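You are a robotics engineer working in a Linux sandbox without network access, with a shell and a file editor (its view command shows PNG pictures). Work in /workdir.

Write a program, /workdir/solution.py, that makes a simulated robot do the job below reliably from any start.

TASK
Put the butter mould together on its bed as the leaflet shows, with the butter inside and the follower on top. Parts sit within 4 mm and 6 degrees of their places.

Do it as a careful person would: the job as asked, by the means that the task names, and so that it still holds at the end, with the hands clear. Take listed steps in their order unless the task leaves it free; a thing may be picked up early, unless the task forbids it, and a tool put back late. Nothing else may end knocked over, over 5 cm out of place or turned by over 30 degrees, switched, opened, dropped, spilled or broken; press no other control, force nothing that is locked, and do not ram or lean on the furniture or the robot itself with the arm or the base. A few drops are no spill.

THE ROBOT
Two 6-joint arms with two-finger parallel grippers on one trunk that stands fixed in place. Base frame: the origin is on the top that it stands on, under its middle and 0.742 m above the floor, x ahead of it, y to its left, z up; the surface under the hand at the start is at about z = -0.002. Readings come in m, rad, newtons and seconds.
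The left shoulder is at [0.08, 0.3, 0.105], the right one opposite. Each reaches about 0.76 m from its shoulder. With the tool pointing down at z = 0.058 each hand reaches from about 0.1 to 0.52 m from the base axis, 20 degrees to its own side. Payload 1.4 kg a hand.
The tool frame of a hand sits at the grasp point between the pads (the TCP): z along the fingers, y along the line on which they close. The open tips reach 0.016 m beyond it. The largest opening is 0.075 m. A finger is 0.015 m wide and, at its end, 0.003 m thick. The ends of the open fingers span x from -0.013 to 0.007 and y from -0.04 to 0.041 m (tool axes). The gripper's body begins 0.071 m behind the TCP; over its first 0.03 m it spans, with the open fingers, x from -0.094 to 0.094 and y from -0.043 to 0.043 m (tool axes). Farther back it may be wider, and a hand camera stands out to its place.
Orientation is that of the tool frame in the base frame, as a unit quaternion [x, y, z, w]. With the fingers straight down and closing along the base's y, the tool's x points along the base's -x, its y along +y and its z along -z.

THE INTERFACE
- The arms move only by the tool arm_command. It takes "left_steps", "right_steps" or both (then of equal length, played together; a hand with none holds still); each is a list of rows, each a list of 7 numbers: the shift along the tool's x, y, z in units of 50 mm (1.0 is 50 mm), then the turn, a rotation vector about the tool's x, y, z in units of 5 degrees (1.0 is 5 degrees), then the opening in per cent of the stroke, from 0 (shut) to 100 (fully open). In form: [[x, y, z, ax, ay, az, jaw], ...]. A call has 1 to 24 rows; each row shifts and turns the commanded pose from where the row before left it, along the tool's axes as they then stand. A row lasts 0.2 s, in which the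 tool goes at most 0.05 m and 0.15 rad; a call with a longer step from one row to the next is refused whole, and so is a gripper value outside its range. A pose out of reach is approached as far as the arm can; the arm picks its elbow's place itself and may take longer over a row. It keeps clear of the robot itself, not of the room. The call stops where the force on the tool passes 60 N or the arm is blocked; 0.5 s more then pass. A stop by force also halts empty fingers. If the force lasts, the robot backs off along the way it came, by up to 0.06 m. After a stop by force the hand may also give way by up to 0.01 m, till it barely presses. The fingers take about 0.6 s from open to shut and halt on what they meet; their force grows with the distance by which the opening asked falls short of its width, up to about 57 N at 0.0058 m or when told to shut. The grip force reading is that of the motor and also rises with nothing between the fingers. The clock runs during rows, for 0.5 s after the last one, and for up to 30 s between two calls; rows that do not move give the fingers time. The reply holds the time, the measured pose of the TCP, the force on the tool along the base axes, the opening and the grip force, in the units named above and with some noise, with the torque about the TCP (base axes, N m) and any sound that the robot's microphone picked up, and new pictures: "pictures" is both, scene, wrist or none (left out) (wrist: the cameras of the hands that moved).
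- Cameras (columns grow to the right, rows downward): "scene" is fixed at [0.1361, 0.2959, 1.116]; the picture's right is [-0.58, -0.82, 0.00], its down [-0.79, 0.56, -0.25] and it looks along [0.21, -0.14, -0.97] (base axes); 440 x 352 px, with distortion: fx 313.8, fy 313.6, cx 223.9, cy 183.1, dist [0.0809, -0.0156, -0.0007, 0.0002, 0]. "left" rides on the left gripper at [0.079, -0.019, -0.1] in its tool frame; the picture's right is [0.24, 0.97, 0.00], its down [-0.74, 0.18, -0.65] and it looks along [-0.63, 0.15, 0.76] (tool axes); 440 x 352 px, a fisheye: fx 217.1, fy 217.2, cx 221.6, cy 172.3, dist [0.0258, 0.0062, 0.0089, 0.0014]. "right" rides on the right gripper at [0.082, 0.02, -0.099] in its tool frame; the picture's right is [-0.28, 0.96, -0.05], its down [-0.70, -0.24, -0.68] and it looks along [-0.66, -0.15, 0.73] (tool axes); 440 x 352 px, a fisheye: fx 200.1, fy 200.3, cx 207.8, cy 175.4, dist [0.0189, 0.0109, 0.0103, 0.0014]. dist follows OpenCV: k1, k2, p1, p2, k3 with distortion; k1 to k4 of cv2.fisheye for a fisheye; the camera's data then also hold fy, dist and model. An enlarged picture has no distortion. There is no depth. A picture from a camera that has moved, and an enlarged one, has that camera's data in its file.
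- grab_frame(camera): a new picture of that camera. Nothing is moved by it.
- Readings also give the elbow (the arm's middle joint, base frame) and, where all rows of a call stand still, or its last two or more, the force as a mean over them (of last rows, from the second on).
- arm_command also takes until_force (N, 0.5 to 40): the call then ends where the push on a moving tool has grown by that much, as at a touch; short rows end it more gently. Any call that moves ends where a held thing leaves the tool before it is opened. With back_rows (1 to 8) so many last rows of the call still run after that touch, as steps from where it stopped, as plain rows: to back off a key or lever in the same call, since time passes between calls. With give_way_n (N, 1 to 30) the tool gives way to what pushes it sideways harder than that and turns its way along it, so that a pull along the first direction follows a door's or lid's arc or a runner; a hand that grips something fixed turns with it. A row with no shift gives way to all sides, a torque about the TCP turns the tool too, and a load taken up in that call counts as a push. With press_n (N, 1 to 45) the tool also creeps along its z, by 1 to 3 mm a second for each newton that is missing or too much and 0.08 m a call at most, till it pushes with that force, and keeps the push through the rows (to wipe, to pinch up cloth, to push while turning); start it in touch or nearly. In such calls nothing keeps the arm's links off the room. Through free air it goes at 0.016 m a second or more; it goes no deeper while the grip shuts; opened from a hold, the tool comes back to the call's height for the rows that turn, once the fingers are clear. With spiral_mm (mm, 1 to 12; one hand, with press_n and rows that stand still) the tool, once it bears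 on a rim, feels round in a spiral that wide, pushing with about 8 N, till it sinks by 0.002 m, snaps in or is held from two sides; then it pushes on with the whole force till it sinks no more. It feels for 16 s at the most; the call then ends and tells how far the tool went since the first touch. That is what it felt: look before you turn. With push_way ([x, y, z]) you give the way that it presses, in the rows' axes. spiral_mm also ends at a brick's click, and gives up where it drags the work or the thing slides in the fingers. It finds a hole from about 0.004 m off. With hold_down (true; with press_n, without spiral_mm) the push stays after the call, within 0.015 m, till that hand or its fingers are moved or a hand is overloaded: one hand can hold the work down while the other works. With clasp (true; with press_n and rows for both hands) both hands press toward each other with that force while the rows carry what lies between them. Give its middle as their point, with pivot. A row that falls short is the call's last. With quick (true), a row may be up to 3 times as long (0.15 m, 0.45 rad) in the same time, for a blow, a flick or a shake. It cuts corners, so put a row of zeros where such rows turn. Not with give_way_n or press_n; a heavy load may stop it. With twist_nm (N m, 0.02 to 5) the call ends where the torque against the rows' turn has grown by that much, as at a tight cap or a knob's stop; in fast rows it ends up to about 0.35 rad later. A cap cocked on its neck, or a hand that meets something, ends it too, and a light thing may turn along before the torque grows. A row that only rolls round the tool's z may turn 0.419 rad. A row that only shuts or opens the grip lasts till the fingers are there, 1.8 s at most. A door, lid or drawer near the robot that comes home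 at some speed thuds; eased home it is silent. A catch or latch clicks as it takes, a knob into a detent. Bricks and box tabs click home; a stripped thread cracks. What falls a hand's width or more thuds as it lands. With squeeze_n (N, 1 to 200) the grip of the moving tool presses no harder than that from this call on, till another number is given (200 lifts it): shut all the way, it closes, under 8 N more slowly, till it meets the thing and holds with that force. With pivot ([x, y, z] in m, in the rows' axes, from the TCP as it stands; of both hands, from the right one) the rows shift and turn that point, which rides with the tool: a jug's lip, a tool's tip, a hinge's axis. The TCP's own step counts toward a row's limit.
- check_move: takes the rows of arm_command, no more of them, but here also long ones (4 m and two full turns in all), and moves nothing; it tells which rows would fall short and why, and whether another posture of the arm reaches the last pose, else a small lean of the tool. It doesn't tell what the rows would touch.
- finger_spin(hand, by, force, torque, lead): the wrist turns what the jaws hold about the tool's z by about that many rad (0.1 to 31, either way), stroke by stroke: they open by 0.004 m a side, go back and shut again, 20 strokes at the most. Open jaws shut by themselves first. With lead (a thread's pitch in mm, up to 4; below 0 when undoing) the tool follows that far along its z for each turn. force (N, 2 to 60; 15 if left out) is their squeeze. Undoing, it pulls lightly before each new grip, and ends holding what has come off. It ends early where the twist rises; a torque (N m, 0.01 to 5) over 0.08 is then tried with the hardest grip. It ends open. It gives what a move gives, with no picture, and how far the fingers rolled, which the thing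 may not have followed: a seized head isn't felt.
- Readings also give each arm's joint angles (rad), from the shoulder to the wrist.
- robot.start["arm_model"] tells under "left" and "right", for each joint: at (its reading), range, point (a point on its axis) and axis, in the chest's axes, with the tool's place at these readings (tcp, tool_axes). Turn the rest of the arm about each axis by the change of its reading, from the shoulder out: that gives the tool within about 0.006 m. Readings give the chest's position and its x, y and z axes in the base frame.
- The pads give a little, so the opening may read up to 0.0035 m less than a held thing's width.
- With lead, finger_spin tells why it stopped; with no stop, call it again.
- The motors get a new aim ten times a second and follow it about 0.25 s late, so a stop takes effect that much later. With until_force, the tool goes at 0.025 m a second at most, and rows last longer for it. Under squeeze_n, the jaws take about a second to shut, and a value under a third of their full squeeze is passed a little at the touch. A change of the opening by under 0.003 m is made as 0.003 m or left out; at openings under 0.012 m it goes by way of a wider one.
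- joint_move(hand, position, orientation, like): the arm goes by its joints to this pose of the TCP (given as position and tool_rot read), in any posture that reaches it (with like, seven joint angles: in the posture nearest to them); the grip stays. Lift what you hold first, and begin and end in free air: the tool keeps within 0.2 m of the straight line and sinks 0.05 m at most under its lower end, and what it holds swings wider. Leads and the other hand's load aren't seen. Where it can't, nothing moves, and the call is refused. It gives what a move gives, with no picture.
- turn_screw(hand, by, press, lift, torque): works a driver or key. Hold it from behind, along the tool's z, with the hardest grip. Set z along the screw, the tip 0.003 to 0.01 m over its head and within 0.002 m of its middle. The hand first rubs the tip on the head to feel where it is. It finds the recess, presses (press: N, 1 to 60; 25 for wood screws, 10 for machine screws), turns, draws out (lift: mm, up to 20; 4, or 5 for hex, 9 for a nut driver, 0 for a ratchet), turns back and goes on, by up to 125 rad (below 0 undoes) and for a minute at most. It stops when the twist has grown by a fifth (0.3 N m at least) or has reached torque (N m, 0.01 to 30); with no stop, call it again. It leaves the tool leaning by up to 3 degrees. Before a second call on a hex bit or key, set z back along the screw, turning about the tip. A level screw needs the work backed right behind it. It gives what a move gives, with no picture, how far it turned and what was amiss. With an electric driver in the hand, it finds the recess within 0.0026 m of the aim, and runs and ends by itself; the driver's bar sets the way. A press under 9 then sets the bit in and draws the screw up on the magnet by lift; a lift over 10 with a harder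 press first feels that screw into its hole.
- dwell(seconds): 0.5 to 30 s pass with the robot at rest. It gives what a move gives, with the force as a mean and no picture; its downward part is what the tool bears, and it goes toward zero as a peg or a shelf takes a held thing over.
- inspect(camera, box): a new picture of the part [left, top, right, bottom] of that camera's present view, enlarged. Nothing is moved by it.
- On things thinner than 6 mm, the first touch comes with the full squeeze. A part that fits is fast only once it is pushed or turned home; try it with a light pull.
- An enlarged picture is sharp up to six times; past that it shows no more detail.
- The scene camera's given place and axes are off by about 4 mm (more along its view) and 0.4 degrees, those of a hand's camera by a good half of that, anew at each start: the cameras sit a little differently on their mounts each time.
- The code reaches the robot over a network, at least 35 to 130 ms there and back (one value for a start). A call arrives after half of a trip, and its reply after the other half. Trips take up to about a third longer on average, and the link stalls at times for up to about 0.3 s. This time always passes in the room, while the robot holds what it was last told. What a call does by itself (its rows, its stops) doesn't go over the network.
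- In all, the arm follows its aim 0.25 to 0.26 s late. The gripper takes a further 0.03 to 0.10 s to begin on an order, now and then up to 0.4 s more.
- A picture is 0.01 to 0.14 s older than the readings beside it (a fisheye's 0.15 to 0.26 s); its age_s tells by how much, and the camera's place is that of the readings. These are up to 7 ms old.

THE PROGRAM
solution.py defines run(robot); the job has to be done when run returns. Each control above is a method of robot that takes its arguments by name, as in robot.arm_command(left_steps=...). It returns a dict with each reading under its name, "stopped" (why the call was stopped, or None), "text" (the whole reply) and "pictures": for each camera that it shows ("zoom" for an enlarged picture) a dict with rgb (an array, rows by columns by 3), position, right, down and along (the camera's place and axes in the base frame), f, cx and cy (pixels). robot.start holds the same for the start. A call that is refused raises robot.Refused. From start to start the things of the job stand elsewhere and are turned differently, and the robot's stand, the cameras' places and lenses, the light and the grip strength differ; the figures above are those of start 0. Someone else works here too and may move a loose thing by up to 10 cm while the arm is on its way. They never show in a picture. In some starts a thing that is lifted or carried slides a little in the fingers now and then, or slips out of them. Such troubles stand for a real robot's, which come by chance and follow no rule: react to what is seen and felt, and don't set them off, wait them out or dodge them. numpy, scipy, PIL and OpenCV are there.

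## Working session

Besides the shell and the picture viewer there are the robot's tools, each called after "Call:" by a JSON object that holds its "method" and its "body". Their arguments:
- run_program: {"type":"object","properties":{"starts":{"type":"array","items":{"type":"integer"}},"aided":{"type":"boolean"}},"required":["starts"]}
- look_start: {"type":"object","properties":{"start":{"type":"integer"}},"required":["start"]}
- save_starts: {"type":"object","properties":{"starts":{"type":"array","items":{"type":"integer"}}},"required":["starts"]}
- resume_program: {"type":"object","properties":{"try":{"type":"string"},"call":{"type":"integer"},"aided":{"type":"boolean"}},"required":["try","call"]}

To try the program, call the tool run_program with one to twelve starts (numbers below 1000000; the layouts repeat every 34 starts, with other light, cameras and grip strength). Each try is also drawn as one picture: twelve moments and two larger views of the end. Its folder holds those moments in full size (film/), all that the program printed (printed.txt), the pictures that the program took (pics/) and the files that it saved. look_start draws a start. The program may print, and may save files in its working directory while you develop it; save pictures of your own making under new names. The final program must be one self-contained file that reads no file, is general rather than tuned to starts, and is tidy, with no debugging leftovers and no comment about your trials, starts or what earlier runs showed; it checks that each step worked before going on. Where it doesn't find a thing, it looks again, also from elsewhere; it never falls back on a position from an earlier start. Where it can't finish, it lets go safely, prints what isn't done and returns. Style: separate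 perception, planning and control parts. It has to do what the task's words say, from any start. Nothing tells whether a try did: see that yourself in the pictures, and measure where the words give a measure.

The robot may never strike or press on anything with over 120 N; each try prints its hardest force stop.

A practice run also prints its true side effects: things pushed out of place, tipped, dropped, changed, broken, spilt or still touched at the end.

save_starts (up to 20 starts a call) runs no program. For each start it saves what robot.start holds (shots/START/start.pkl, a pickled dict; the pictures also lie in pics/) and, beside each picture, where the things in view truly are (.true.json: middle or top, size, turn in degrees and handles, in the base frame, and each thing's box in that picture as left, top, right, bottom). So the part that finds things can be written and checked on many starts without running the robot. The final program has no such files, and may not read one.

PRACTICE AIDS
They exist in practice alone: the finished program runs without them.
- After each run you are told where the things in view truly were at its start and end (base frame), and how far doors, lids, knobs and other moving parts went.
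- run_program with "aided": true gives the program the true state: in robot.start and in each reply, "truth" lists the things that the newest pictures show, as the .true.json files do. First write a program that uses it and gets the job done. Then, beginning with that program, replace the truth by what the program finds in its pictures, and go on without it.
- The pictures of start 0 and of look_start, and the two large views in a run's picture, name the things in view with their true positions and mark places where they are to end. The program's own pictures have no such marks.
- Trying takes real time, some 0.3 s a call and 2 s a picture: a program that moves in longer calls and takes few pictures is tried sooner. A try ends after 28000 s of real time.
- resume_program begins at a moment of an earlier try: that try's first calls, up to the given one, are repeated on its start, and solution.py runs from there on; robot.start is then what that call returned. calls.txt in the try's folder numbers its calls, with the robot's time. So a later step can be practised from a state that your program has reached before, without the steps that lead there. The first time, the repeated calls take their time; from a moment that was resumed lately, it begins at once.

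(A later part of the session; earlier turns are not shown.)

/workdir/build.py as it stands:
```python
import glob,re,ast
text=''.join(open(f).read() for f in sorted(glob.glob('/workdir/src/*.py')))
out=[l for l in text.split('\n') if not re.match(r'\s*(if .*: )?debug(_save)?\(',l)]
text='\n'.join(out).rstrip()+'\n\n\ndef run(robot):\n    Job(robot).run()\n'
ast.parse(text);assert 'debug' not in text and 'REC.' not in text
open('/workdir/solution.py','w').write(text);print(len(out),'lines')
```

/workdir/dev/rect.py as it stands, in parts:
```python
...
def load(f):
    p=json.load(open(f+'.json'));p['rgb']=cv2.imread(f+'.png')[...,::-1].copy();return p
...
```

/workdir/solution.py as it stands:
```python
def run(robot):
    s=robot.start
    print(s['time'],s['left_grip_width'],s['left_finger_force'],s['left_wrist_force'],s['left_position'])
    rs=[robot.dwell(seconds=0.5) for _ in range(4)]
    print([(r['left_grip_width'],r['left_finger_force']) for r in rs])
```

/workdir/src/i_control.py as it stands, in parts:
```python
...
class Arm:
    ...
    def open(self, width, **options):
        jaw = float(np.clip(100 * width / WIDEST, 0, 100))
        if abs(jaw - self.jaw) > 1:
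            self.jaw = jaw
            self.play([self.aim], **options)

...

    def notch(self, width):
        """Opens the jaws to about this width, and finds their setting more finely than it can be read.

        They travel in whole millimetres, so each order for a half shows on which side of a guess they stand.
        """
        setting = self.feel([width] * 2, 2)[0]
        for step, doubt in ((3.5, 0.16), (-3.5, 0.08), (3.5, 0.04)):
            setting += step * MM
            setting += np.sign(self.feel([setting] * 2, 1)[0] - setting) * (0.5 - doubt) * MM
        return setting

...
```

```bash
cd /workdir && python build.py && cmp solution.py final_069.py.txt && echo restored; for d in runs/06[5-8]*; do echo "$d $(grep -h ' END ' $d/log.txt | awk '{print $10}')"; grep -h -E " pinch " -A0 $d/log.txt | grep -v '^--' | awk '{printf "   [w%s d%s o%s F%s]", $4,$5,$6,$7} END{print ""}'; done 2>/dev/null | paste - - | tail -40
```

```text
3279 lines
restored
runs/065_start410 1.06	   [w56.42 d1.40 o55.40 F2.10]   [w56.45 d2.99 o54.30 F4.78]   [w56.44 d3.12 o54.30 F5.03]
runs/065_start417 0.96	   [w53.54 d1.48 o52.60 F3.02]   [w54.09 d2.59 o52.30 F3.60]   [w54.01 d2.91 o51.90 F4.22]   [w53.85 d3.03 o50.70 F8.35]   [w50.76 d1.96 o49.10 F2.12]   [w50.16 d2.96 o48.00 F5.35]   [w50.28 d3.24 o48.00 F5.60]   [w50.34 d3.30 o48.00 F6.15]
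runs/065_start430 0.95	   [w53.37 d1.41 o52.10 F0.85]   [w52.52 d3.36 o50.20 F5.45]   [w50.60 d1.76 o49.50 F2.92]   [w50.95 d3.61 o48.00 F8.22]   [w50.60 d1.72 o49.50 F2.60]   [w50.80 d3.46 o48.40 F5.83]   [w50.80 d3.46 o48.40 F5.33]   [w50.68 d3.34 o48.00 F7.45]
runs/065_start434 1.06	   [w55.94 d1.98 o54.30 F2.52]   [w55.56 d3.22 o53.10 F4.98]   [w55.29 d3.11 o53.10 F5.30]
runs/065_start435 1.07	   [w56.88 d1.92 o55.40 F2.38]   [w56.59 d3.15 o54.20 F5.05]
runs/065_start438 1.05	   [w55.69 d1.37 o54.80 F2.10]   [w55.85 d3.11 o53.50 F4.70]   [w55.62 d3.00 o53.50 F4.85]   [w55.66 d3.20 o53.50 F4.95]   [w55.69 d3.23 o53.50 F5.42]
runs/065_start444 1.07	   [w56.81 d1.85 o55.40 F2.62]   [w56.71 d3.25 o54.40 F4.53]   [w56.47 d3.19 o54.20 F4.92]   [w56.38 d3.22 o54.20 F4.85]   [w56.36 d3.24 o54.20 F4.97]   [w56.39 d3.27 o54.20 F5.30]
runs/065_start464 0.96	   [w51.09 d1.11 o50.20 F1.18]   [w50.79 d2.57 o48.90 F3.72]   [w50.66 d2.72 o48.83 F4.20]   [w50.77 d2.99 o48.60 F4.77]   [w50.74 d3.10 o48.60 F5.08]
runs/065_start472 1.06	
runs/066_start479 1.05	   [w55.55 d1.57 o54.50 F2.15]   [w55.57 d3.13 o53.50 F5.17]
runs/066_start481 1.02	   [w54.01 d2.09 o52.60 F4.28]   [w54.57 d2.91 o52.50 F4.88]   [w54.67 d3.21 o52.40 F5.40]   [w54.01 d2.05 o52.40 F2.48]   [w53.64 d3.20 o51.30 F5.45]
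runs/066_start485 0.95	   [w50.46 d1.22 o49.50 F1.93]   [w50.46 d2.84 o48.50 F4.40]   [w50.52 d3.14 o48.30 F4.90]   [w50.47 d3.23 o48.00 F5.03]
runs/066_start489 1.03	   [w54.58 d1.12 o53.80 F1.28]   [w54.44 d2.70 o52.50 F4.00]   [w54.37 d2.91 o52.40 F4.78]   [w54.54 d3.18 o52.40 F4.97]   [w54.59 d3.27 o52.40 F5.70]
runs/066_start490 1.07	   [w56.68 d1.10 o55.70 F0.95]   [w56.18 d3.36 o53.80 F5.27]
runs/066_start498 0.96	   [w50.82 d1.50 o49.80 F2.02]   [w50.81 d3.09 o48.60 F4.80]   [w50.75 d3.19 o48.60 F5.12]   [w50.82 d1.34 o49.80 F1.58]   [w50.59 d2.73 o48.60 F4.45]   [w50.64 d3.00 o48.60 F5.05]
runs/066_start500 0.93	   [w49.34 d1.60 o48.30 F2.08]   [w49.34 d3.18 o47.00 F5.25]
runs/066_start502 1.05	   [w55.81 d1.79 o54.30 F2.48]   [w55.54 d3.18 o53.20 F5.38]
runs/066_start506 1.06	   [w56.11 d1.15 o55.20 F1.30]   [w55.85 d2.61 o54.00 F4.10]   [w55.91 d3.03 o53.80 F4.05]   [w55.69 d2.93 o53.50 F4.23]   [w55.45 d2.87 o53.30 F4.70]   [w55.42 d2.96 o53.30 F4.55]   [w55.38 d3.06 o53.30 F4.80]   [w55.45 d3.13 o53.30 F4.73]   [w55.43 d3.19 o53.30 F4.95]   [w55.49 d3.33 o53.00 F5.15]
runs/067_start510 0.99	   [w52.38 d2.04 o50.70 F2.48]   [w51.94 d3.18 o49.00 F8.60]
runs/067_start511 1.06	   [w56.28 d1.32 o55.20 F1.23]   [w55.81 d2.59 o52.90 F5.93]
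runs/067_start521 1.00	   [w53.14 d1.16 o52.30 F1.25]   [w52.92 d2.71 o50.90 F3.85]   [w52.71 d2.73 o50.90 F4.47]   [w52.95 d3.17 o50.60 F4.65]   [w52.71 d2.99 o50.60 F5.28]
runs/067_start525 0.93	   [w49.25 d1.27 o48.20 F1.42]   [w48.91 d2.61 o47.20 F4.62]   [w49.31 d3.25 o46.90 F4.85]   [w49.06 d3.08 o46.90 F4.97]   [w49.09 d3.09 o46.90 F5.40]
runs/067_start529 0.92	   [w48.99 d2.01 o47.50 F3.00]   [w48.98 d3.52 o46.50 F6.00]
runs/067_start530 1.01	   [w53.76 d1.80 o52.40 F2.57]   [w53.69 d3.23 o51.30 F5.07]
runs/067_start531 1.00	   [w52.94 d1.92 o51.50 F2.95]   [w52.96 d3.40 o50.40 F6.00]
runs/067_start537 1.07	   [w56.56 d1.72 o55.20 F3.15]   [w56.74 d3.38 o54.40 F5.28]
runs/067_start538 0.93	   [w49.31 d2.07 o47.80 F3.15]   [w49.34 d3.50 o46.90 F6.00]
runs/068_start546 1.07	   [w56.51 d1.59 o55.30 F2.35]   [w56.48 d3.14 o54.20 F4.95]   [w56.39 d3.13 o54.20 F5.12]   [w56.51 d1.85 o55.30 F2.88]   [w56.73 d2.59 o54.70 F3.83]   [w56.50 d2.66 o54.50 F3.92]   [w56.34 d2.80 o54.40 F4.70]   [w56.52 d3.14 o54.40 F4.58]   [w56.49 d3.23 o54.20 F4.93]   [w56.38 d3.16 o54.20 F5.35]
runs/068_start548 0.99	   [w52.41 d1.35 o51.30 F1.15]   [w51.87 d2.59 o50.00 F3.92]   [w51.84 d2.86 o49.60 F4.60]   [w51.70 d2.94 o49.60 F4.85]   [w51.76 d3.08 o49.60 F5.25]
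runs/068_start550 0.94	   [w49.75 d1.79 o48.30 F1.67]   [w49.14 d2.80 o47.08 F4.40]   [w49.10 d2.94 o47.00 F4.83]   [w49.15 d3.11 o46.20 F8.18]   [w49.75 d1.59 o48.30 F1.60]   [w49.10 d2.68 o47.30 F4.42]   [w49.33 d3.09 o47.00 F4.97]   [w49.19 d3.11 o46.00 F10.32]
runs/068_start551 0.95	   [w50.15 d1.19 o49.20 F1.38]   [w49.89 d2.65 o47.80 F4.25]   [w49.76 d2.88 o47.80 F4.78]   [w49.94 d3.18 o47.60 F5.38]
runs/068_start552 0.93	   [w49.24 d1.30 o48.50 F1.90]   [w49.45 d3.03 o47.40 F4.90]   [w49.57 d3.23 o46.60 F7.95]
runs/068_start553 0.96	   [w50.78 d1.72 o49.40 F2.42]   [w50.61 d3.11 o48.30 F4.88]   [w50.47 d3.13 o48.30 F5.55]
runs/068_start556 0.95	   [w50.27 d1.87 o49.00 F3.10]   [w50.52 d2.58 o47.60 F6.38]
runs/068_start560 0.98	   [w51.78 d1.80 o50.40 F2.35]   [w51.58 d3.11 o49.50 F5.40]
runs/068_start562 1.01	   [w53.42 d1.62 o54.40 F0.10]   [w54.45 d3.13 o52.00 F3.25]   [w53.57 d2.65 o50.80 F6.88]
```

```bash
cd /workdir && cat src/g_room.py; sed -n 248,296p src/h_route.py
```

```text
# ======================================================================================
# Planning
# ======================================================================================

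WIDEST = 0.075


def shortfall(value, wanted):
    return (np.maximum(wanted - value, 0) / wanted) ** 2


class Room:
    """What one arm has to keep off: table, things, the robot itself, and what lies beyond the work."""

    HEED = 0.04
    BERTHS = dict(robot=0.003, leaflet=-0.015)

    def __init__(self, scene, limb, part=None, neighbour=None):
        self.limb, self.level = limb, scene.level
        self.bodies = [body for body in scene.bodies + scene.cameras.stand if body is not part]
        self.neighbour = neighbour
        self.shunned = scene.cameras.stand[:3] + scene.of_kind("leaflet")
        work = np.concatenate([apply(body.world, body.shape.corners) for body in scene.bodies if body.kind != "leaflet"]
                              + [[other.kin.foot + (x, 0, 0) for x in (-0.05, 0.08)]
                                 for other in scene.cameras.limbs.values()])
        self.fence = ConvexHull(work[:, :2]).equations
        self.back = scene.bed.local[:3, 1], (work @ scene.bed.local[:3, 1]).max()
        swings = [np.arctan2(*(body.centre - limb.kin.foot)[1::-1]) for body in [scene.bed] + scene.marks()]
        self.swings = max(min(*swings, 0) - 0.3, -1.7), min(max(*swings, 0) + 0.3, 1.7)
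        read = np.array([(swings[0], 0.3, 1.7, 1.0, 0, 0), (swings[0], 0.95, 0.65, 1.1, 0, 0)])    # folded, stretched
        true = limb.kin.solve(np.array([nudged(tool, limb.calibration.error(tool, limb.load)[0])
                                        for tool in limb.kin.forward(read)]))
        self.offsets, self.slacks, self.local_offsets = read - true, self.slack(true), {}

    @staticmethod
    def slack(q):
        """How strongly the joint angles answer to a shift of the wrist."""
        return 1 / np.maximum(q[..., 2:3] - Kinematics.FORE_BEND, 0.15)

    def balls(self, q, opening, cargo=None):
        """Centres and radii of the balls that cover arm, hand and the points of a cargo, for many postures."""
        hand = self.limb.figure.hand_balls(opening)
        if cargo is not None:
            hand = np.vstack([hand, np.pad(cargo, ((0, 0), (0, 1)))])
        tools = self.limb.kin.forward(q)
        centres, radii = self.limb.figure.arm_balls(q)
        carried = hand[:, :3] @ tools[:, :3, :3].transpose(0, 2, 1) + tools[:, None, :3, 3]
        return np.float32(np.concatenate([centres, carried], 1)), np.float32(np.append(radii, hand[:, 3]))

    def outside(self, points):
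        return (points[..., :2] @ self.fence[:, :2].T + self.fence[:, 2]).max(-1)

    def clearance(self, q, opening, cargo=None):
        """For each posture the narrowest gap, and a cost for nearing stand or leaflet, or for leaving the work."""
        centres, radii = self.balls(q, opening, cargo)
        big = np.flatnonzero(radii > 0.013)
        hand = np.append(big[big >= 10], np.arange(10, len(radii), 6))
        own = (norm(centres[:, hand, None] - centres[:, None, :6]) - radii[hand, None] - radii[:6]).min((1, 2))
        heights = centres[..., 2] - radii - self.level
        gaps = np.minimum(np.minimum(heights, 1.8 * heights) + 0.004, self.HEED)
        distances = gaps_between(self.shunned, centres[:, hand].reshape(-1, 3)).reshape(len(q), -1)
        cramped = shortfall(distances - radii[hand], 0.03).max(1)
        for body in self.bodies:
            blocks = body.shape.blocks
            bounds = apply(body.world, list(itertools.product(*zip(blocks[..., 0].min(0), blocks[..., 1].max(0)))))
            berth, near = self.BERTHS.get(body.kind, 0), np.arange(len(radii)) > 0
            for axis in range(3):
                reach = np.ptp(bounds[:, axis]) / 2 + radii + berth + gaps
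                near = near & (np.abs(centres[..., axis] - bounds[:, axis].mean()) < reach)
            found = gaps_to(blocks, np.float32(apply(inverse(body.world), centres[near])))
            gaps[near] = np.minimum(gaps[near], found - np.broadcast_to(radii, near.shape)[near] - berth)
        gap, near = np.minimum(gaps.min(1), own + 0.01), cramped > 0
        if near.any():      # the robot itself refuses postures that by their readings come close to its stand
            read, sizes = self.balls(q[near] + [self.offset(posture) for posture in q[near]], opening)
            apart = gaps_between(self.shunned[:3], read.reshape(-1, 3)).reshape(len(read), -1) - sizes
            gap[near] = np.minimum(gap[near], apart[:, 10:].min(1) - 0.012)
        if self.neighbour:
            mine = np.append(np.arange(1, 10), hand)
            apart = cdist(centres[:, mine].reshape(-1, 3), self.neighbour[0]) - self.neighbour[1]
            gap = np.minimum(gap, (apart.min(1).reshape(len(q), -1) - radii[mine]).min(1) - 0.015)
        return gap, self.trespass(centres[:, big], radii[big]) + 3 * cramped

    def trespass(self, centres, radii):
        """For each set of balls, a cost for going low outside the work or far behind it, where things may stand."""
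        out = np.minimum(self.outside(centres) + radii - 0.08, 0.27 + radii - centres[..., 2])
        out = np.maximum(out, 2 * (centres @ self.back[0] + radii - self.back[1] - 0.11))
        return (np.maximum(out.max(1), 0) / 0.05) ** 2

    def reading(self, q):
        """Roughly what the joints read in true postures."""
        share = np.minimum((self.slack(q) - self.slacks[0]) / (self.slacks[1] - self.slacks[0]), 2.5)
        return q + self.offsets[0] + share * (self.offsets[1] - self.offsets[0])

    def offset(self, posture):
        """From a true posture to its readings, more exactly; like postures share it."""
        cell, kin = tuple(np.round(3 * posture)), self.limb.kin
        if cell not in self.local_offsets:
            tool = kin.forward(posture)
            error = self.limb.calibration.error(tool, self.limb.load)[0]
            self.local_offsets[cell] = wrap(kin.solve(tool) - kin.solve(nudged(tool, error)))
        return self.local_offsets[cell]

    def margin(self, q):
        """The angle left before a joint's limit, or before the wrist or the elbow goes slack."""
        q = self.reading(q)
        return np.minimum(self.limb.kin.margin(q), np.minimum(1.4 - np.abs(q[..., 4]), (q[..., 2] - 0.4) / 3))

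    def bulk(self, q, opening, cargo=None):
        """The room that this arm takes in the given postures, for its neighbour to keep off."""
        centres, radii = self.balls(np.array(q), opening, cargo)
        some = (radii > 0.013) | (np.arange(len(radii)) % 5 == 0)
        return centres[:, some].reshape(-1, 3), np.tile(np.maximum(radii[some], 0.015), len(q))

    def path(self, goal, seed=0):
        """Postures along a short and free way to the goal, bred from bent versions of the straight one."""
        start, opening, cargo = self.limb.posture, self.limb.stance.opening, self.limb.cargo
        random = np.random.default_rng(seed)
        levers = np.array([0.35, 0.35, 0.3, 0.22, 0.17, 0.08])
        heed, lowness = (self.HEED, 0) if cargo is None else (0.028, 30)      # a part is carried low

        def postures(bends, count):
            share = (1 - np.cos(np.linspace(0, np.pi, count)))[:, None] / 2
            bulge = 4 * share * (1 - share)
            weights = bulge * np.hstack([(1 - share) ** 3 * 2.5, bulge, share ** 3 * 2.5])
            return start + share * (goal - start) + weights @ bends

        def judge(bends, count):
            q = postures(bends, count)
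            gap, out = (values.reshape(len(q), -1) for values in self.clearance(q.reshape(-1, 6), opening, cargo))
            steps = norm(np.gradient(q, axis=1) * levers)
            ease = np.minimum(gap[:, [0, -1]].min(1, keepdims=True) - 0.002, 0.004)
            faults = (np.maximum(ease - gap, 0)
                      + 0.2 * np.maximum(min(self.margin(q[0, [0, -1]]).min() - 0.01, 0.03) - self.margin(q), 0))
            height = np.maximum(self.limb.kin.forward(q)[..., 2, 3] - 0.07, 0)
            efforts = steps * (1 + 25 * shortfall(gap, heed) + 3 * out + lowness * height)
            return (efforts + 100 * faults).sum(1), faults.any(1)

        count = int(np.clip(norm((goal - start) * levers) / 0.018, 10, 32))
        lifts = [(0, 0, 0), (0, -0.06, 0), (0.25, 0.25, 0.25), (0.4, 0.4, 0.4)]
        lifts += [np.multiply(form, lift) for form in ((1, 0, 1), (1, 0.5, 1), (1, -0.3, 0), (0, -0.3, 1))
                  for lift in (0.05, 0.1, 0.2)]
        bends = np.array([np.outer(lift, (0, -1, -0.6, 0.6, 0, 0)) for lift in lifts])
        costs = judge(bends, count)[0]
        for width in (0.15, 0.15, 0.1, 0.1, 0.06, 0.06, 0.03) + (0.5, 0.3, 0.2, 0.1, 0.05) * 4:
            best = np.argsort(costs)[:4]
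            fresh = (np.repeat(bends[best], 6, 0)
                     + random.normal(size=(24, 3, 6)) * random.random((24, 1, 1)) * width * 0.35 / levers)
            bends, costs = np.vstack([bends[best], fresh]), np.append(costs[best], judge(fresh, count)[0])
            if width <= 0.05 and not judge(bends[[costs.argmin()]], 3 * count)[1][0]:
                return postures(bends[costs.argmin()], 60)
        raise Trouble("no free way for the %s arm" % self.limb.hand)

    def lookout(self, points, weights, near, keep_off=None, other_eye=None, inertia=0.15):
        """A free posture from which the hand's camera sees much of the points, and how well it sees each."""
        limb, random = self.limb, np.random.default_rng(len(self.limb.calibration.lessons))
        low, high = (self.swings[0], -0.5, 0.9, -0.2, -1.1, -1.9), (self.swings[1], 1.0, 2.4, 1.45, 1.1, 1.9)
        q = np.vstack([limb.posture, random.uniform(low, high, (6000, 6))])
        tools = limb.kin.forward(q)
        cameras = tools @ limb.figure.mount

        def sights(some):
            local = (points - some[:, None, :3, 3]) @ some[:, :3, :3]
            aim, far, above = unit(local), norm(local), some[:, None, 2, 3] - points[:, 2]
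            seen = (aim[..., 2] > 0.7) & (aim[..., 1] < -0.02) & (aim[..., 1] > -0.62)
            return np.float32(seen * np.minimum(near / far, 1) ** 1.5 * np.clip(above / far / 0.6, 0, 1))

        quality = in_batches(sights, 200, cameras)
        worth = quality @ weights / weights.sum() - 0.02 * norm(q - q[0]) - 30 * (np.abs(tools[:, 2, 3] - 0.31) > 0.17)
        worth[0] += inertia or -1
        blocked = keep_off or self.neighbour
        rough = np.concatenate([limb.kin.chain(q)[0][:, 1:], tools[:, None, :3, 3], cameras[:, None, :3, 3]], 1)
        apart = in_batches(lambda some: (cdist(some, blocked[0]) - blocked[1]).min(1), 1000, rough.reshape(-1, 3))
        worth -= 20 * shortfall(apart.reshape(len(q), -1).min(1), 0.1) + self.trespass(rough, 0.03)
        best = np.argsort(-worth)[:250]
        neighbour, self.neighbour = self.neighbour, blocked
        gap, out = self.clearance(q[best], WIDEST)
        self.neighbour = neighbour
        worth[best] -= 20 * shortfall(gap, 0.035) + out
        best = best[np.argsort(-worth[best])[:16]]
        for i in best:
            eye = cameras[i, :3, 3]
            hidden = shaded(eye, points, *blocked) | (cast(self.bodies, eye, points - eye)[0] > 1.02)
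            worth[i] -= (quality[i] * hidden) @ weights / weights.sum()
            quality[i] *= ~hidden
            if other_eye is not None:
                worth[i] -= 0.7 * shaded(other_eye, points, *self.bulk(q[[i]], WIDEST)) @ weights / weights.sum()
        choice = best[worth[best].argmax()]
        debug("lookout", limb.hand, choice, worth[choice], q[choice])
        return q[choice], quality[choice]


def shaded(eye, points, centres, radii):
    """Tells for each point whether one of the balls lies between it and the eye."""
    along = np.clip(unit(points - eye) @ (centres - eye).T, 0, norm(points - eye)[:, None] - 0.03)
    return (norm(unit(points - eye)[:, None] * along[..., None] - (centres - eye)) < radii).any(1)

    def cheapest(self, holding, table, goals):
        """The cheapest chain of (arm and grip, spot) that ends on one of the first spots, and its cost."""
        chains, best = [[] for _ in holding], ([], np.inf)
        for _ in range(4):
            totals = holding + table
            holds, arrivals = totals.argmin(1), totals.min(1)
            goal = arrivals[:goals].argmin()
            if arrivals[goal] < best[1]:
                best = chains[holds[goal]] + [(holds[goal], goal)], arrivals[goal]
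            if len(table) == goals:
                break
            onward = arrivals[goals:, None] + table[goals:] + np.tile(self.grip_costs, 2) + self.LEG_COST
            chains = [chains[holds[i]] + [(holds[i], i)] for i in onward.argmin(0) + goals]
            holding = onward.min(0)
        return best


class Relay:
    """Plans how an overturned part is picked up and passed to the other hand, which takes it from its top."""

    COST = 5.0

    def __init__(self, scene, part, figure, whim):
        self.scene, self.part, self.figure = scene, part, figure
        self.giver, self.taker = (Router(scene, part, grips(scene.kit, part.kind, figure, need), whim)
                                  for need in (2, 1))
        self.takes = (self.taker.turns[:, None] @ self.taker.grips).reshape(-1, 4, 4)
        self.widths = np.tile(self.taker.widths, len(self.taker.turns))
        self.take_costs = self.taker.grip_costs + 1.5 * slants(scene.kit, part.kind, self.taker.grips) ** 4
        self.take_costs[np.abs(self.taker.grips[:, 2, 1]) > 0.01] = np.inf

    @staticmethod
    def crowding(apart, radii, others):
        """A cost from the distances between two sets of balls; the larger they are, the more room they need."""
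        gap = (apart - 1.35 * (radii[:, None] + others)).min((-2, -1))
        return np.where(gap > 0.002, 3 * shortfall(gap, 0.02), np.inf)

    def pair_costs(self, grip):
        """For one grip of the giving hand, the cost of having the other hand at each of its own."""
        mine, costs = self.figure.hand_balls(self.giver.widths[grip] + 0.008), np.zeros(len(self.takes))
        for width in np.unique(self.widths):
            balls, takes = self.figure.hand_balls(min(width + 0.016, WIDEST)), self.takes[self.widths == width]
            centres = balls[:, :3] @ takes[:, :3, :3].swapaxes(1, 2) + takes[:, None, :3, 3]
            apart = cdist(centres.reshape(-1, 3), apply(self.giver.grips[grip], mine[:, :3]))
            costs[self.widths == width] = self.crowding(apart.reshape(len(takes), len(balls), -1),
                                                        balls[:, 3], mine[:, 3])
        return costs
```

```bash
cd /workdir && cat > dev/probe.py <<'E'
def run(robot):
    s=robot.start
    print(s['time'],s['left_grip_width'],s['left_finger_force'],s['left_wrist_force'],s['left_position'])
    rs=[robot.dwell(seconds=0.5) for _ in range(4)]
    print([(r['left_grip_width'],r['left_finger_force']) for r in rs])
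E
cp dev/probe.py solution.py; cat dev/h_sq.py dev/h_butter.py | head -80
```

```text
H=job.hands;S=job.scene
while not S.of_kind('butter'): H.explore()
p=S.of_kind('butter')[0];leg=job.planner.carry(p,job.mould.ways_in(p));arm=H.arms[leg.limb];w=leg.width/MM;h=leg.limb.hand
class Done(Exception): pass
op=lambda: leg.limb.stance.opening/MM
F=lambda: REC.last[h+'_finger_force']
def go(x,n=2,**k):
    arm.jaw=float(min(100,100*x*MM/WIDEST))
    try: arm.play([arm.aim]*n,**k)
    except Trouble: o.append('L')
def trial(sq):
    global w,o
    j0=arm.jaw;T=leg.limb.tool;o=[]
    for k in range(22):
        o.append('|');go(w+13,1,squeeze_n=200)
        U=T@shift(y=.0012*(-1)**k)@turn(z=1.5*DEG*(-1)**(k//2));arm.glide(U)
        for d in (1.0,1.9,1.9,1.9,1.9):
            go(w-d+9,2,squeeze_n=200);p=w+9-op()
            go(0,7,squeeze_n=2)
            if op()>w+1: o.append('again');go(0,4)
            o.append('%.0f>%.0f/%.0f'%(10*p,10*(w-op()),F()))
            W=op()+np.interp(F(),(0,2.8,4.6,8.7,20),(0,1.4,2.2,3.1,4))
            if W<w-1.2:
                if F()<.7: go(0,10);W=op()+np.interp(F(),(0,2.8,4.6,8.7,20),(0,1.4,2.2,3.1,4))
                o.append('DENT%.1f'%(w-W));w=W
    debug('SQ',*o)
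    go(75)
    raise Done
arm.shut=trial
try:
    while not H.grasp(leg): leg=job.planner.carry(p,job.mould.ways_in(p))
except Done: pass
_und=Mould.undone
Mould.undone=lambda self:[k for k in _und(self) if k=='butter']
job.checked=True
job.hands.examine0=job.hands.examine
Hands.examine=(lambda f:lambda self,parts:f(self,parts) if parts else [])(Hands.examine)
del job.hands.examine0
```

Call:
{"method": "resume_program", "body": {"try": "074_start634", "call": 736}}

```text
start 634: the simulator could not run this start; take another
```

```bash
cd /workdir; python build.py
```

```text
3279 lines
```

```bash
cd /workdir; ls runs/074_start634 runs/075_start634; grep -l "h_butter\|h_sq\|h_air\|h_deep" runs/*/solution.py | head -30 | tr '\n' ' '; for f in $(grep -l "h_butter" runs/*/solution.py | tail -2); do grep "^CFG=" $f; done; cat dev/h_air.py dev/h_deep.py dev/h_pre.py dev/h_pos.py| head -120
```

```text
runs/074_start634:
calls.txt
film.png
printed.txt
solution.py

runs/075_start634:
calls.txt
film.png
printed.txt
solution.py
def cmd(*xs,**k):
    r=REC.arm_command(left_steps=[[0,0,0,0,0,0,100*x/75] for x in xs],**k);return r['left_grip_width']/MM
for pre in (75,35):
  for d in (-.3,-.6,-.9,-1.2,-1.6,-2,-2.6,.3,.6,.9,1.2,1.6,2,2.6):
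    cmd(75,75,squeeze_n=200);cmd(pre,pre);a=cmd(55,55);b=cmd(55+d,55+d);c=cmd(55+d,55+d);e=cmd(55+d+.1,55+d+.1)
    cmd(75,75);cmd(pre,pre);f=cmd(55,55+d,55+d)
    print(pre,d,'%.1f > %.1f %.1f %.1f | %.1f'%(a,b,c,e,f))
H=job.hands;S=job.scene
while not S.of_kind('butter'): H.explore()
p=S.of_kind('butter')[0];w=53*S.kit.scale
def plan():
    ways=[g for g in grips(S.kit,'butter',job.planner.figure) if g[0][2,2]<-.98 and g[2]==0]
    return Router(S,p,ways).best(job.mould.way_out(p),[from_above(p.world)])
leg=plan();arm=H.arms[leg.limb];h=leg.limb.hand
class Done(Exception): pass
op=lambda: leg.limb.stance.opening/MM
F=lambda: REC.last[h+'_finger_force']
D=[]
def go(x,n=2,**k):
    arm.jaw=float(min(100,100*x*MM/WIDEST))
    try: arm.play([arm.aim]*n,**k)
    except Trouble: return 1
    return 0
def trial(*a):
    T=leg.limb.tool;now=(46*S.kit.mm-leg.grip[2,3])/MM+16;last=w-2;rnd=np.random.default_rng(0)
    for k in range(cfg['n']):
        for ov in cfg['ov']:
            go(last+13,1,squeeze_n=200);arm.glide(T@shift(z=(ov-now)*MM),1.5*MM)
            for j in range(6):
                go(last+7+rnd.random()*3,2,squeeze_n=200);s=op()
                L=go(0,7,squeeze_n=cfg['sq']);a=op(),F();go(0,1);b=F();go(0,1)
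                D.append((ov,j,w-s,w-a[0],a[1],w-op(),(b+F())/2,L));last=op()
        if last<w-25: break
    go(75);json.dump(D,open('deep.json','w'))
    raise Done
arm.pinch=trial
try:
    while not H.grasp(leg): leg=plan()
except Done: pass
H=job.hands;S=job.scene
while not S.of_kind('butter'): H.explore()
p=S.of_kind('butter')[0];leg=job.planner.carry(p,job.mould.ways_in(p));arm=H.arms[leg.limb];w=leg.width;h=leg.limb.hand
class Done(Exception): pass
def trial(sq):
    job.leg=leg;debug_save('ck',job,S.kit)
    r=REC.check_move(**{h+'_steps':[[0,0,0,0,0,0,90]]});debug('SQ',list(r),r['text'][:300])
    r=REC.grab_frame(camera='scene');debug('SQ',list(r),r['text'][:300])
    r=REC.inspect(camera=h,box=[100,100,200,180]);debug('SQ',list(r),r['text'][:300])
    arm.jaw=0;arm.play([arm.aim],squeeze_n=4);debug('SQ',REC.last['text'].replace('\n',' ; '))
    raise Done
arm.shut=trial
import pickle
Arm.__getstate__=lambda s:{k:v for k,v in s.__dict__.items() if k!='shut'}
try:
    while not H.grasp(leg): leg=job.planner.carry(p,job.mould.ways_in(p))
except Done: pass
H=job.hands;S=job.scene
while not S.of_kind('butter'): H.explore()
p=S.of_kind('butter')[0];w=53*S.kit.scale
plan=lambda: job.planner.carry(p,job.mould.ways_in(p))
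leg=plan();arm=H.arms[leg.limb];h=leg.limb.hand
debug('LEG',h,leg.cost,leg.grip,leg.width/MM,w,np.arccos(np.abs(leg.grip[:3,1]).max())/DEG)
class Done(Exception): pass
D=[]
def trial(*a):
    rnd=np.random.default_rng(0);W=w
    def cmd(xs,m=1,**k):
        r=REC.arm_command(**{h+'_steps':[[0,0,0,0,0,0,float(min(100,100*x/75))] for x in xs]},**k)
        q=[REC.dwell(seconds=.5) for _ in range(m)] or [r]
        return [np.mean([a[h+'_grip_width'] for a in q])/MM,np.mean([a[h+'_finger_force'] for a in q]),int(bool(r['stopped']))]
    for k in range(cfg['n']):
        st=arm.notch((W+4)*MM)/MM;off=.25 if k<cfg['n']*.75 else -.25;goal=st-np.floor(st-W+(cfg['d'] if k else 2))
        b=cmd([goal+off,goal+1.45,goal+1.45],2)
        c=cmd([0]*3,1,squeeze_n=max(b[1]-2.3,1)) if k%2 and b[1]>3 else [0,0,0]
        D.append((off,W,goal,b,c))
        W+=.6*np.clip(b[0]+np.interp(b[1],(0,2.8,4.6,8.7,20),(0,1.4,2.1,3.1,4))-W,-3,1)*(b[0]<goal+2)
    cmd([75,75]);json.dump(D,open('deep.json','w'))
    raise Done
for a in H.arms.values(): a.pinch=trial
try:
    while not H.grasp(leg): leg=plan();h=leg.limb.hand
except Done: pass
```

```bash
cd /workdir; ls runs/*/deep.json | tr '\n' ' '; cat > /tmp/p.py <<'E'
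import glob,re
for f in sorted(glob.glob('runs/0[56]*/log.txt')):
    L=[l.split() for l in open(f)];cur=[]
    for i,l in enumerate(L):
        if len(l)>6 and l[2]=='pinch': cur.append(tuple(map(float,l[3:7])))
        elif cur and len(l)>3 and l[2]=='shut':
            w0=cur[0][0];a=cur[-1]
            if 'def notch' in open(f.replace('log.txt','solution.py')).read():
                print(f[5:-8].replace('_start','_'),'n%d d%.2f give%.1f F%.1f -> give%.1f F%s'%(len(cur),a[1],w0-a[2],a[3],w0-float(l[3]),l[4]),end=' | ')
            cur=[]
E
python /tmp/p.py
```

```text
runs/054_start377/deep.json runs/054_start379/deep.json runs/054_start391/deep.json runs/055_start379/deep.json runs/055_start391/deep.json runs/056_start377/deep.json runs/056_start379/deep.json runs/056_start391/deep.json runs/057_start379/deep.json runs/057_start391/deep.json runs/060_start362/deep.json runs/060_start366/deep.json runs/060_start367/deep.json runs/063_start366/deep.json runs/063_start367/deep.json runs/063_start377/deep.json 061_362 n1 d2.04 give0.1 F17.1 -> give-1.0 F8.10 | 061_362 n5 d2.88 give4.1 F5.5 -> give4.1 F5.20 | 061_362 n4 d3.42 give6.0 F6.4 -> give6.0 F6.50 | 061_366 n3 d2.97 give4.0 F10.2 -> give3.6 F7.80 | 061_366 n1 d1.99 give0.9 F11.8 -> give0.9 F7.80 | 061_366 n1 d1.99 give1.9 F9.3 -> give2.1 F9.00 | 061_366 n1 d1.99 give2.1 F7.8 -> give2.3 F7.90 | 061_366 n3 d2.72 give5.3 F6.0 -> give5.3 F5.60 | 061_366 n3 d3.50 give7.2 F9.0 -> give7.2 F9.10 | 061_366 n3 d2.88 give4.1 F5.2 -> give4.1 F5.50 | 061_366 n2 d3.50 give4.8 F6.4 -> give4.8 F6.90 | 061_366 n3 d2.85 give4.3 F5.5 -> give4.5 F5.70 | 061_366 n1 d1.93 give0.7 F7.5 -> give0.7 F7.20 | 061_366 n1 d1.99 give2.3 F6.7 -> give2.4 F6.90 | 061_366 n1 d1.51 give1.9 F7.0 -> give1.9 F7.30 | 061_366 n1 d1.99 give2.6 F6.3 ->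 give2.6 F6.30 | 061_366 n1 d2.23 give1.3 F6.2 -> give1.3 F6.00 | 061_366 n2 d3.54 give3.8 F5.5 -> give3.6 F5.20 | 061_366 n1 d1.43 give0.4 F6.8 -> give0.4 F6.70 | 061_367 n4 d2.90 give2.8 F5.4 -> give2.8 F5.50 | 061_367 n2 d2.83 give4.0 F10.0 -> give3.6 F8.20 | 061_367 n3 d3.31 give4.0 F10.3 -> give4.0 F8.30 | 061_367 n3 d3.62 give4.4 F12.4 -> give4.4 F8.60 | 061_367 n5 d3.43 give9.4 F11.8 -> give9.4 F8.90 | 061_367 n4 d3.16 give8.6 F7.8 -> give8.6 F7.20 | 061_367 n4 d3.02 give9.4 F10.6 -> give9.0 F7.90 | 061_367 n4 d3.07 give9.0 F7.9 -> give9.0 F8.00 | 061_367 n3 d3.40 give5.1 F6.5 -> give5.1 F6.50 | 065_410 n3 d3.12 give2.1 F5.0 -> give2.1 F4.60 | 065_417 n4 d3.03 give2.8 F8.3 -> give2.8 F8.40 | 065_417 n4 d3.30 give2.8 F6.2 -> give2.8 F5.60 | 065_430 n2 d3.36 give3.2 F5.5 -> give3.2 F5.50 | 065_430 n2 d3.61 give2.6 F8.2 -> give2.6 F7.80 | 065_430 n4 d3.34 give2.6 F7.5 -> give2.6 F6.90 | 065_434 n3 d3.11 give2.8 F5.3 -> give2.8 F5.30 | 065_435 n2 d3.15 give2.7 F5.0 -> give2.7 F5.00 | 065_438 n5 d3.23 give2.2 F5.4 -> give2.2 F5.40 | 065_444 n6 d3.27 give2.6 F5.3 -> give2.6 F4.90 | 065_464 n5 d3.10 give2.5 F5.1 -> give2.5 F4.90 | 066_479 n2 d3.13 give2.0 F5.2 -> give2.0 F5.30 | 066_481 n3 d3.21 give1.6 F5.4 -> give1.6 F5.20 | 066_481 n2 d3.20 give2.7 F5.5 -> give2.7 F5.20 | 066_485 n4 d3.23 give2.5 F5.0 -> give2.5 F5.50 | 066_489 n5 d3.27 give2.2 F5.7 -> give2.2 F5.10 | 066_490 n2 d3.36 give2.9 F5.3 -> give2.7 F4.80 | 066_498 n3 d3.19 give2.2 F5.1 -> give2.2 F4.80 | 066_498 n3 d3.00 give2.2 F5.0 -> give2.2 F4.60 | 066_500 n2 d3.18 give2.3 F5.2 -> give2.0 F5.10 | 066_502 n2 d3.18 give2.6 F5.4 -> give2.6 F5.30 | 066_506 n10 d3.33 give3.1 F5.2 -> give3.1 F5.90 | 067_510 n2 d3.18 give3.4 F8.6 -> give3.4 F8.60 | 067_511 n2 d2.59 give3.4 F5.9 -> give3.4 F6.40 | 067_521 n5 d2.99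 give2.5 F5.3 -> give2.5 F5.10 | 067_525 n5 d3.09 give2.4 F5.4 -> give2.4 F4.70 | 067_529 n2 d3.52 give2.5 F6.0 -> give2.5 F6.00 | 067_530 n2 d3.23 give2.5 F5.1 -> give2.5 F5.20 | 067_531 n2 d3.40 give2.5 F6.0 -> give2.5 F5.60 | 067_537 n2 d3.38 give2.2 F5.3 -> give2.2 F5.40 | 067_538 n2 d3.50 give2.4 F6.0 -> give2.2 F6.30 | 068_546 n3 d3.13 give2.3 F5.1 -> give2.3 F4.70 | 068_546 n7 d3.16 give2.3 F5.3 -> give2.3 F5.30 | 068_548 n5 d3.08 give2.8 F5.2 -> give2.8 F4.60 | 068_550 n4 d3.11 give3.5 F8.2 -> give3.5 F8.60 | 068_550 n4 d3.11 give3.8 F10.3 -> give3.8 F10.40 | 068_551 n4 d3.18 give2.5 F5.4 -> give2.5 F5.50 | 068_552 n3 d3.23 give2.6 F8.0 -> give2.6 F8.10 | 068_553 n3 d3.13 give2.5 F5.5 -> give2.5 F5.00 | 068_556 n2 d2.58 give2.7 F6.4 -> give2.7 F6.20 | 068_560 n2 d3.11 give2.3 F5.4 -> give2.3 F4.90 | 068_562 n3 d2.65 give2.6 F6.9 -> give2.6 F7.20 | 
```

```bash
cd /workdir; for d in runs/063*; do grep "^CFG=" $d/solution.py; python - $d <<'E'
import json,sys
D=json.load(open(sys.argv[1]+'/deep.json'))
print(sys.argv[1],len(D))
print(' '.join('%s%.1f:%.2f/%.1f%s'%('' if o>0 else '-',W,b[0]-g,b[1],'S'*b[2]) for o,W,g,b,c in D))
E
done; cat runs/06[24]*/printed.txt | head -40; grep "^CFG=" runs/06[0124]*/solution.py
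```

```text
runs/063_start366 40
56.0:0.34/0.9 55.9:0.76/5.7 55.6:-0.08/10.5 55.4:0.46/8.1 55.4:1.66/0.0 54.7:0.16/1.1 53.1:0.66/3.8 52.4:-0.26/8.2 52.1:0.04/8.4 51.9:-0.16/9.1 51.8:0.92/4.9 51.8:0.94/5.5 51.8:0.98/5.3 51.8:-0.14/11.6 51.7:0.96/6.3 51.8:0.16/10.8 51.8:0.94/6.1 51.8:0.96/6.2 51.8:0.96/5.9 51.7:0.96/6.1 51.8:0.96/5.9 51.7:0.96/5.6 51.7:0.96/5.5 51.7:0.96/6.1 51.7:0.56/8.4 51.9:0.76/4.8 51.8:0.86/5.3 51.8:0.08/8.8 51.7:0.12/8.6 51.8:0.34/7.0 -51.8:1.24/0.0 -50.3:-0.02/0.2 -48.6:1.94/0.1 -47.8:2.66/0.4 -47.8:2.54/0.3 -47.8:2.36/0.1 -47.8:2.36/0.1 -47.8:-0.28/7.3 -47.2:1.14/4.0 -47.1:1.66/0.1
runs/063_start367 40
57.0:0.60/2.8 57.6:0.60/3.1 56.9:0.60/3.8 56.6:0.92/4.2 56.6:0.74/5.2 56.5:0.82/5.2 56.5:0.90/5.3 56.5:0.98/5.2 56.5:1.06/5.2 56.5:-0.14/9.6 56.3:1.06/5.4 56.4:1.06/5.3 56.4:1.06/5.0 56.4:1.06/5.1 56.4:1.06/5.5 56.5:1.06/5.1 56.4:1.14/5.5 56.5:1.14/5.5 56.5:-0.14/10.1 56.3:1.06/5.6 56.5:1.06/5.8 56.5:1.06/5.4 56.5:1.06/5.4 56.5:-0.14/10.4 56.3:-0.46/11.7 56.1:1.06/6.2 56.2:0.90/6.0 56.2:0.82/5.8 56.2:0.02/9.8 56.2:-0.14/9.7 -56.2:0.34/8.5 -56.3:1.30/3.8 -56.4:-0.02/11.3 -56.1:-0.36/13.2 -55.9:0.18/10.4 -55.9:0.90/5.6 -56.0:0.10/9.3 -56.1:-0.06/9.0 -56.1:0.74/5.3 -56.1:1.54/4.0
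runs/063_start377 40
55.3:0.40/2.2 55.4:1.02/4.7 55.5:0.68/5.0 55.3:0.76/5.6 55.3:0.76/5.3 55.3:0.84/5.3 55.3:0.84/5.2 55.3:0.84/5.6 55.3:0.84/5.2 55.3:0.84/5.5 55.3:0.84/5.4 55.3:0.84/5.4 55.3:0.84/5.2 55.3:0.84/5.3 55.3:0.84/5.5 55.3:0.84/5.5 55.3:0.84/5.3 55.3:0.84/5.1 55.2:0.84/5.3 55.3:0.84/5.5 55.3:0.84/5.3 55.3:0.84/5.7 55.3:0.84/5.3 55.3:0.84/5.7 55.3:0.84/5.5 55.3:0.84/5.4 55.3:0.84/5.3 55.3:0.84/5.3 55.3:0.84/5.7 55.3:0.84/5.0 -55.3:0.84/5.3 -55.3:-0.16/10.6 -55.3:0.40/8.8 -55.4:-0.32/10.8 -55.3:1.00/5.8 -55.4:0.40/9.4 -55.5:1.86/2.2 -55.3:0.00/9.2 -55.2:0.00/9.9 -55.2:1.16/5.6
75 -0.3 55.0 > 55.0 55.0 55.0 | 55.0
75 -0.6 55.0 > 55.0 55.0 55.0 | 55.0
75 -0.9 55.0 > 55.0 55.0 55.0 | 55.0
75 -1.2 55.0 > 55.0 55.0 55.0 | 55.0
75 -1.6 55.0 > 55.0 55.0 55.0 | 55.0
75 -2 55.0 > 51.9 51.9 51.9 | 51.9
75 -2.6 55.0 > 51.9 51.9 51.9 | 51.9
75 0.3 55.0 > 55.0 55.0 55.0 | 55.0
75 0.6 55.0 > 55.0 55.0 55.0 | 55.0
75 0.9 55.0 > 55.0 55.0 55.0 | 55.0
75 1.2 55.0 > 55.0 55.0 55.0 | 55.0
75 1.6 55.0 > 55.0 55.0 55.0 | 55.0
75 2 55.0 > 58.1 58.1 58.1 | 58.1
75 2.6 55.0 > 58.1 58.1 58.1 | 58.1
35 -0.3 55.0 > 55.0 55.0 55.0 | 55.0
35 -0.6 55.0 > 55.0 55.0 55.0 | 55.0
35 -0.9 55.0 > 55.0 55.0 55.0 | 55.0
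35 -1.2 55.0 > 55.0 55.0 55.0 | 55.0
35 -1.6 55.0 > 55.0 55.0 55.0 | 55.0
35 -2 55.0 > 51.9 51.9 51.9 | 51.9
35 -2.6 55.0 > 51.9 51.9 51.9 | 51.9
35 0.3 55.0 > 55.0 55.0 55.0 | 55.0
35 0.6 55.0 > 55.0 55.0 55.0 | 55.0
35 0.9 55.0 > 55.0 55.0 55.0 | 55.0
35 1.2 55.0 > 55.0 55.0 55.0 | 55.0
35 1.6 55.0 > 55.0 55.0 55.0 | 55.0
35 2 55.0 > 58.1 58.1 58.1 | 58.1
35 2.6 55.0 > 58.1 58.1 58.1 | 58.1
Not in place: side, end, bar, pin, butter, follower.
```

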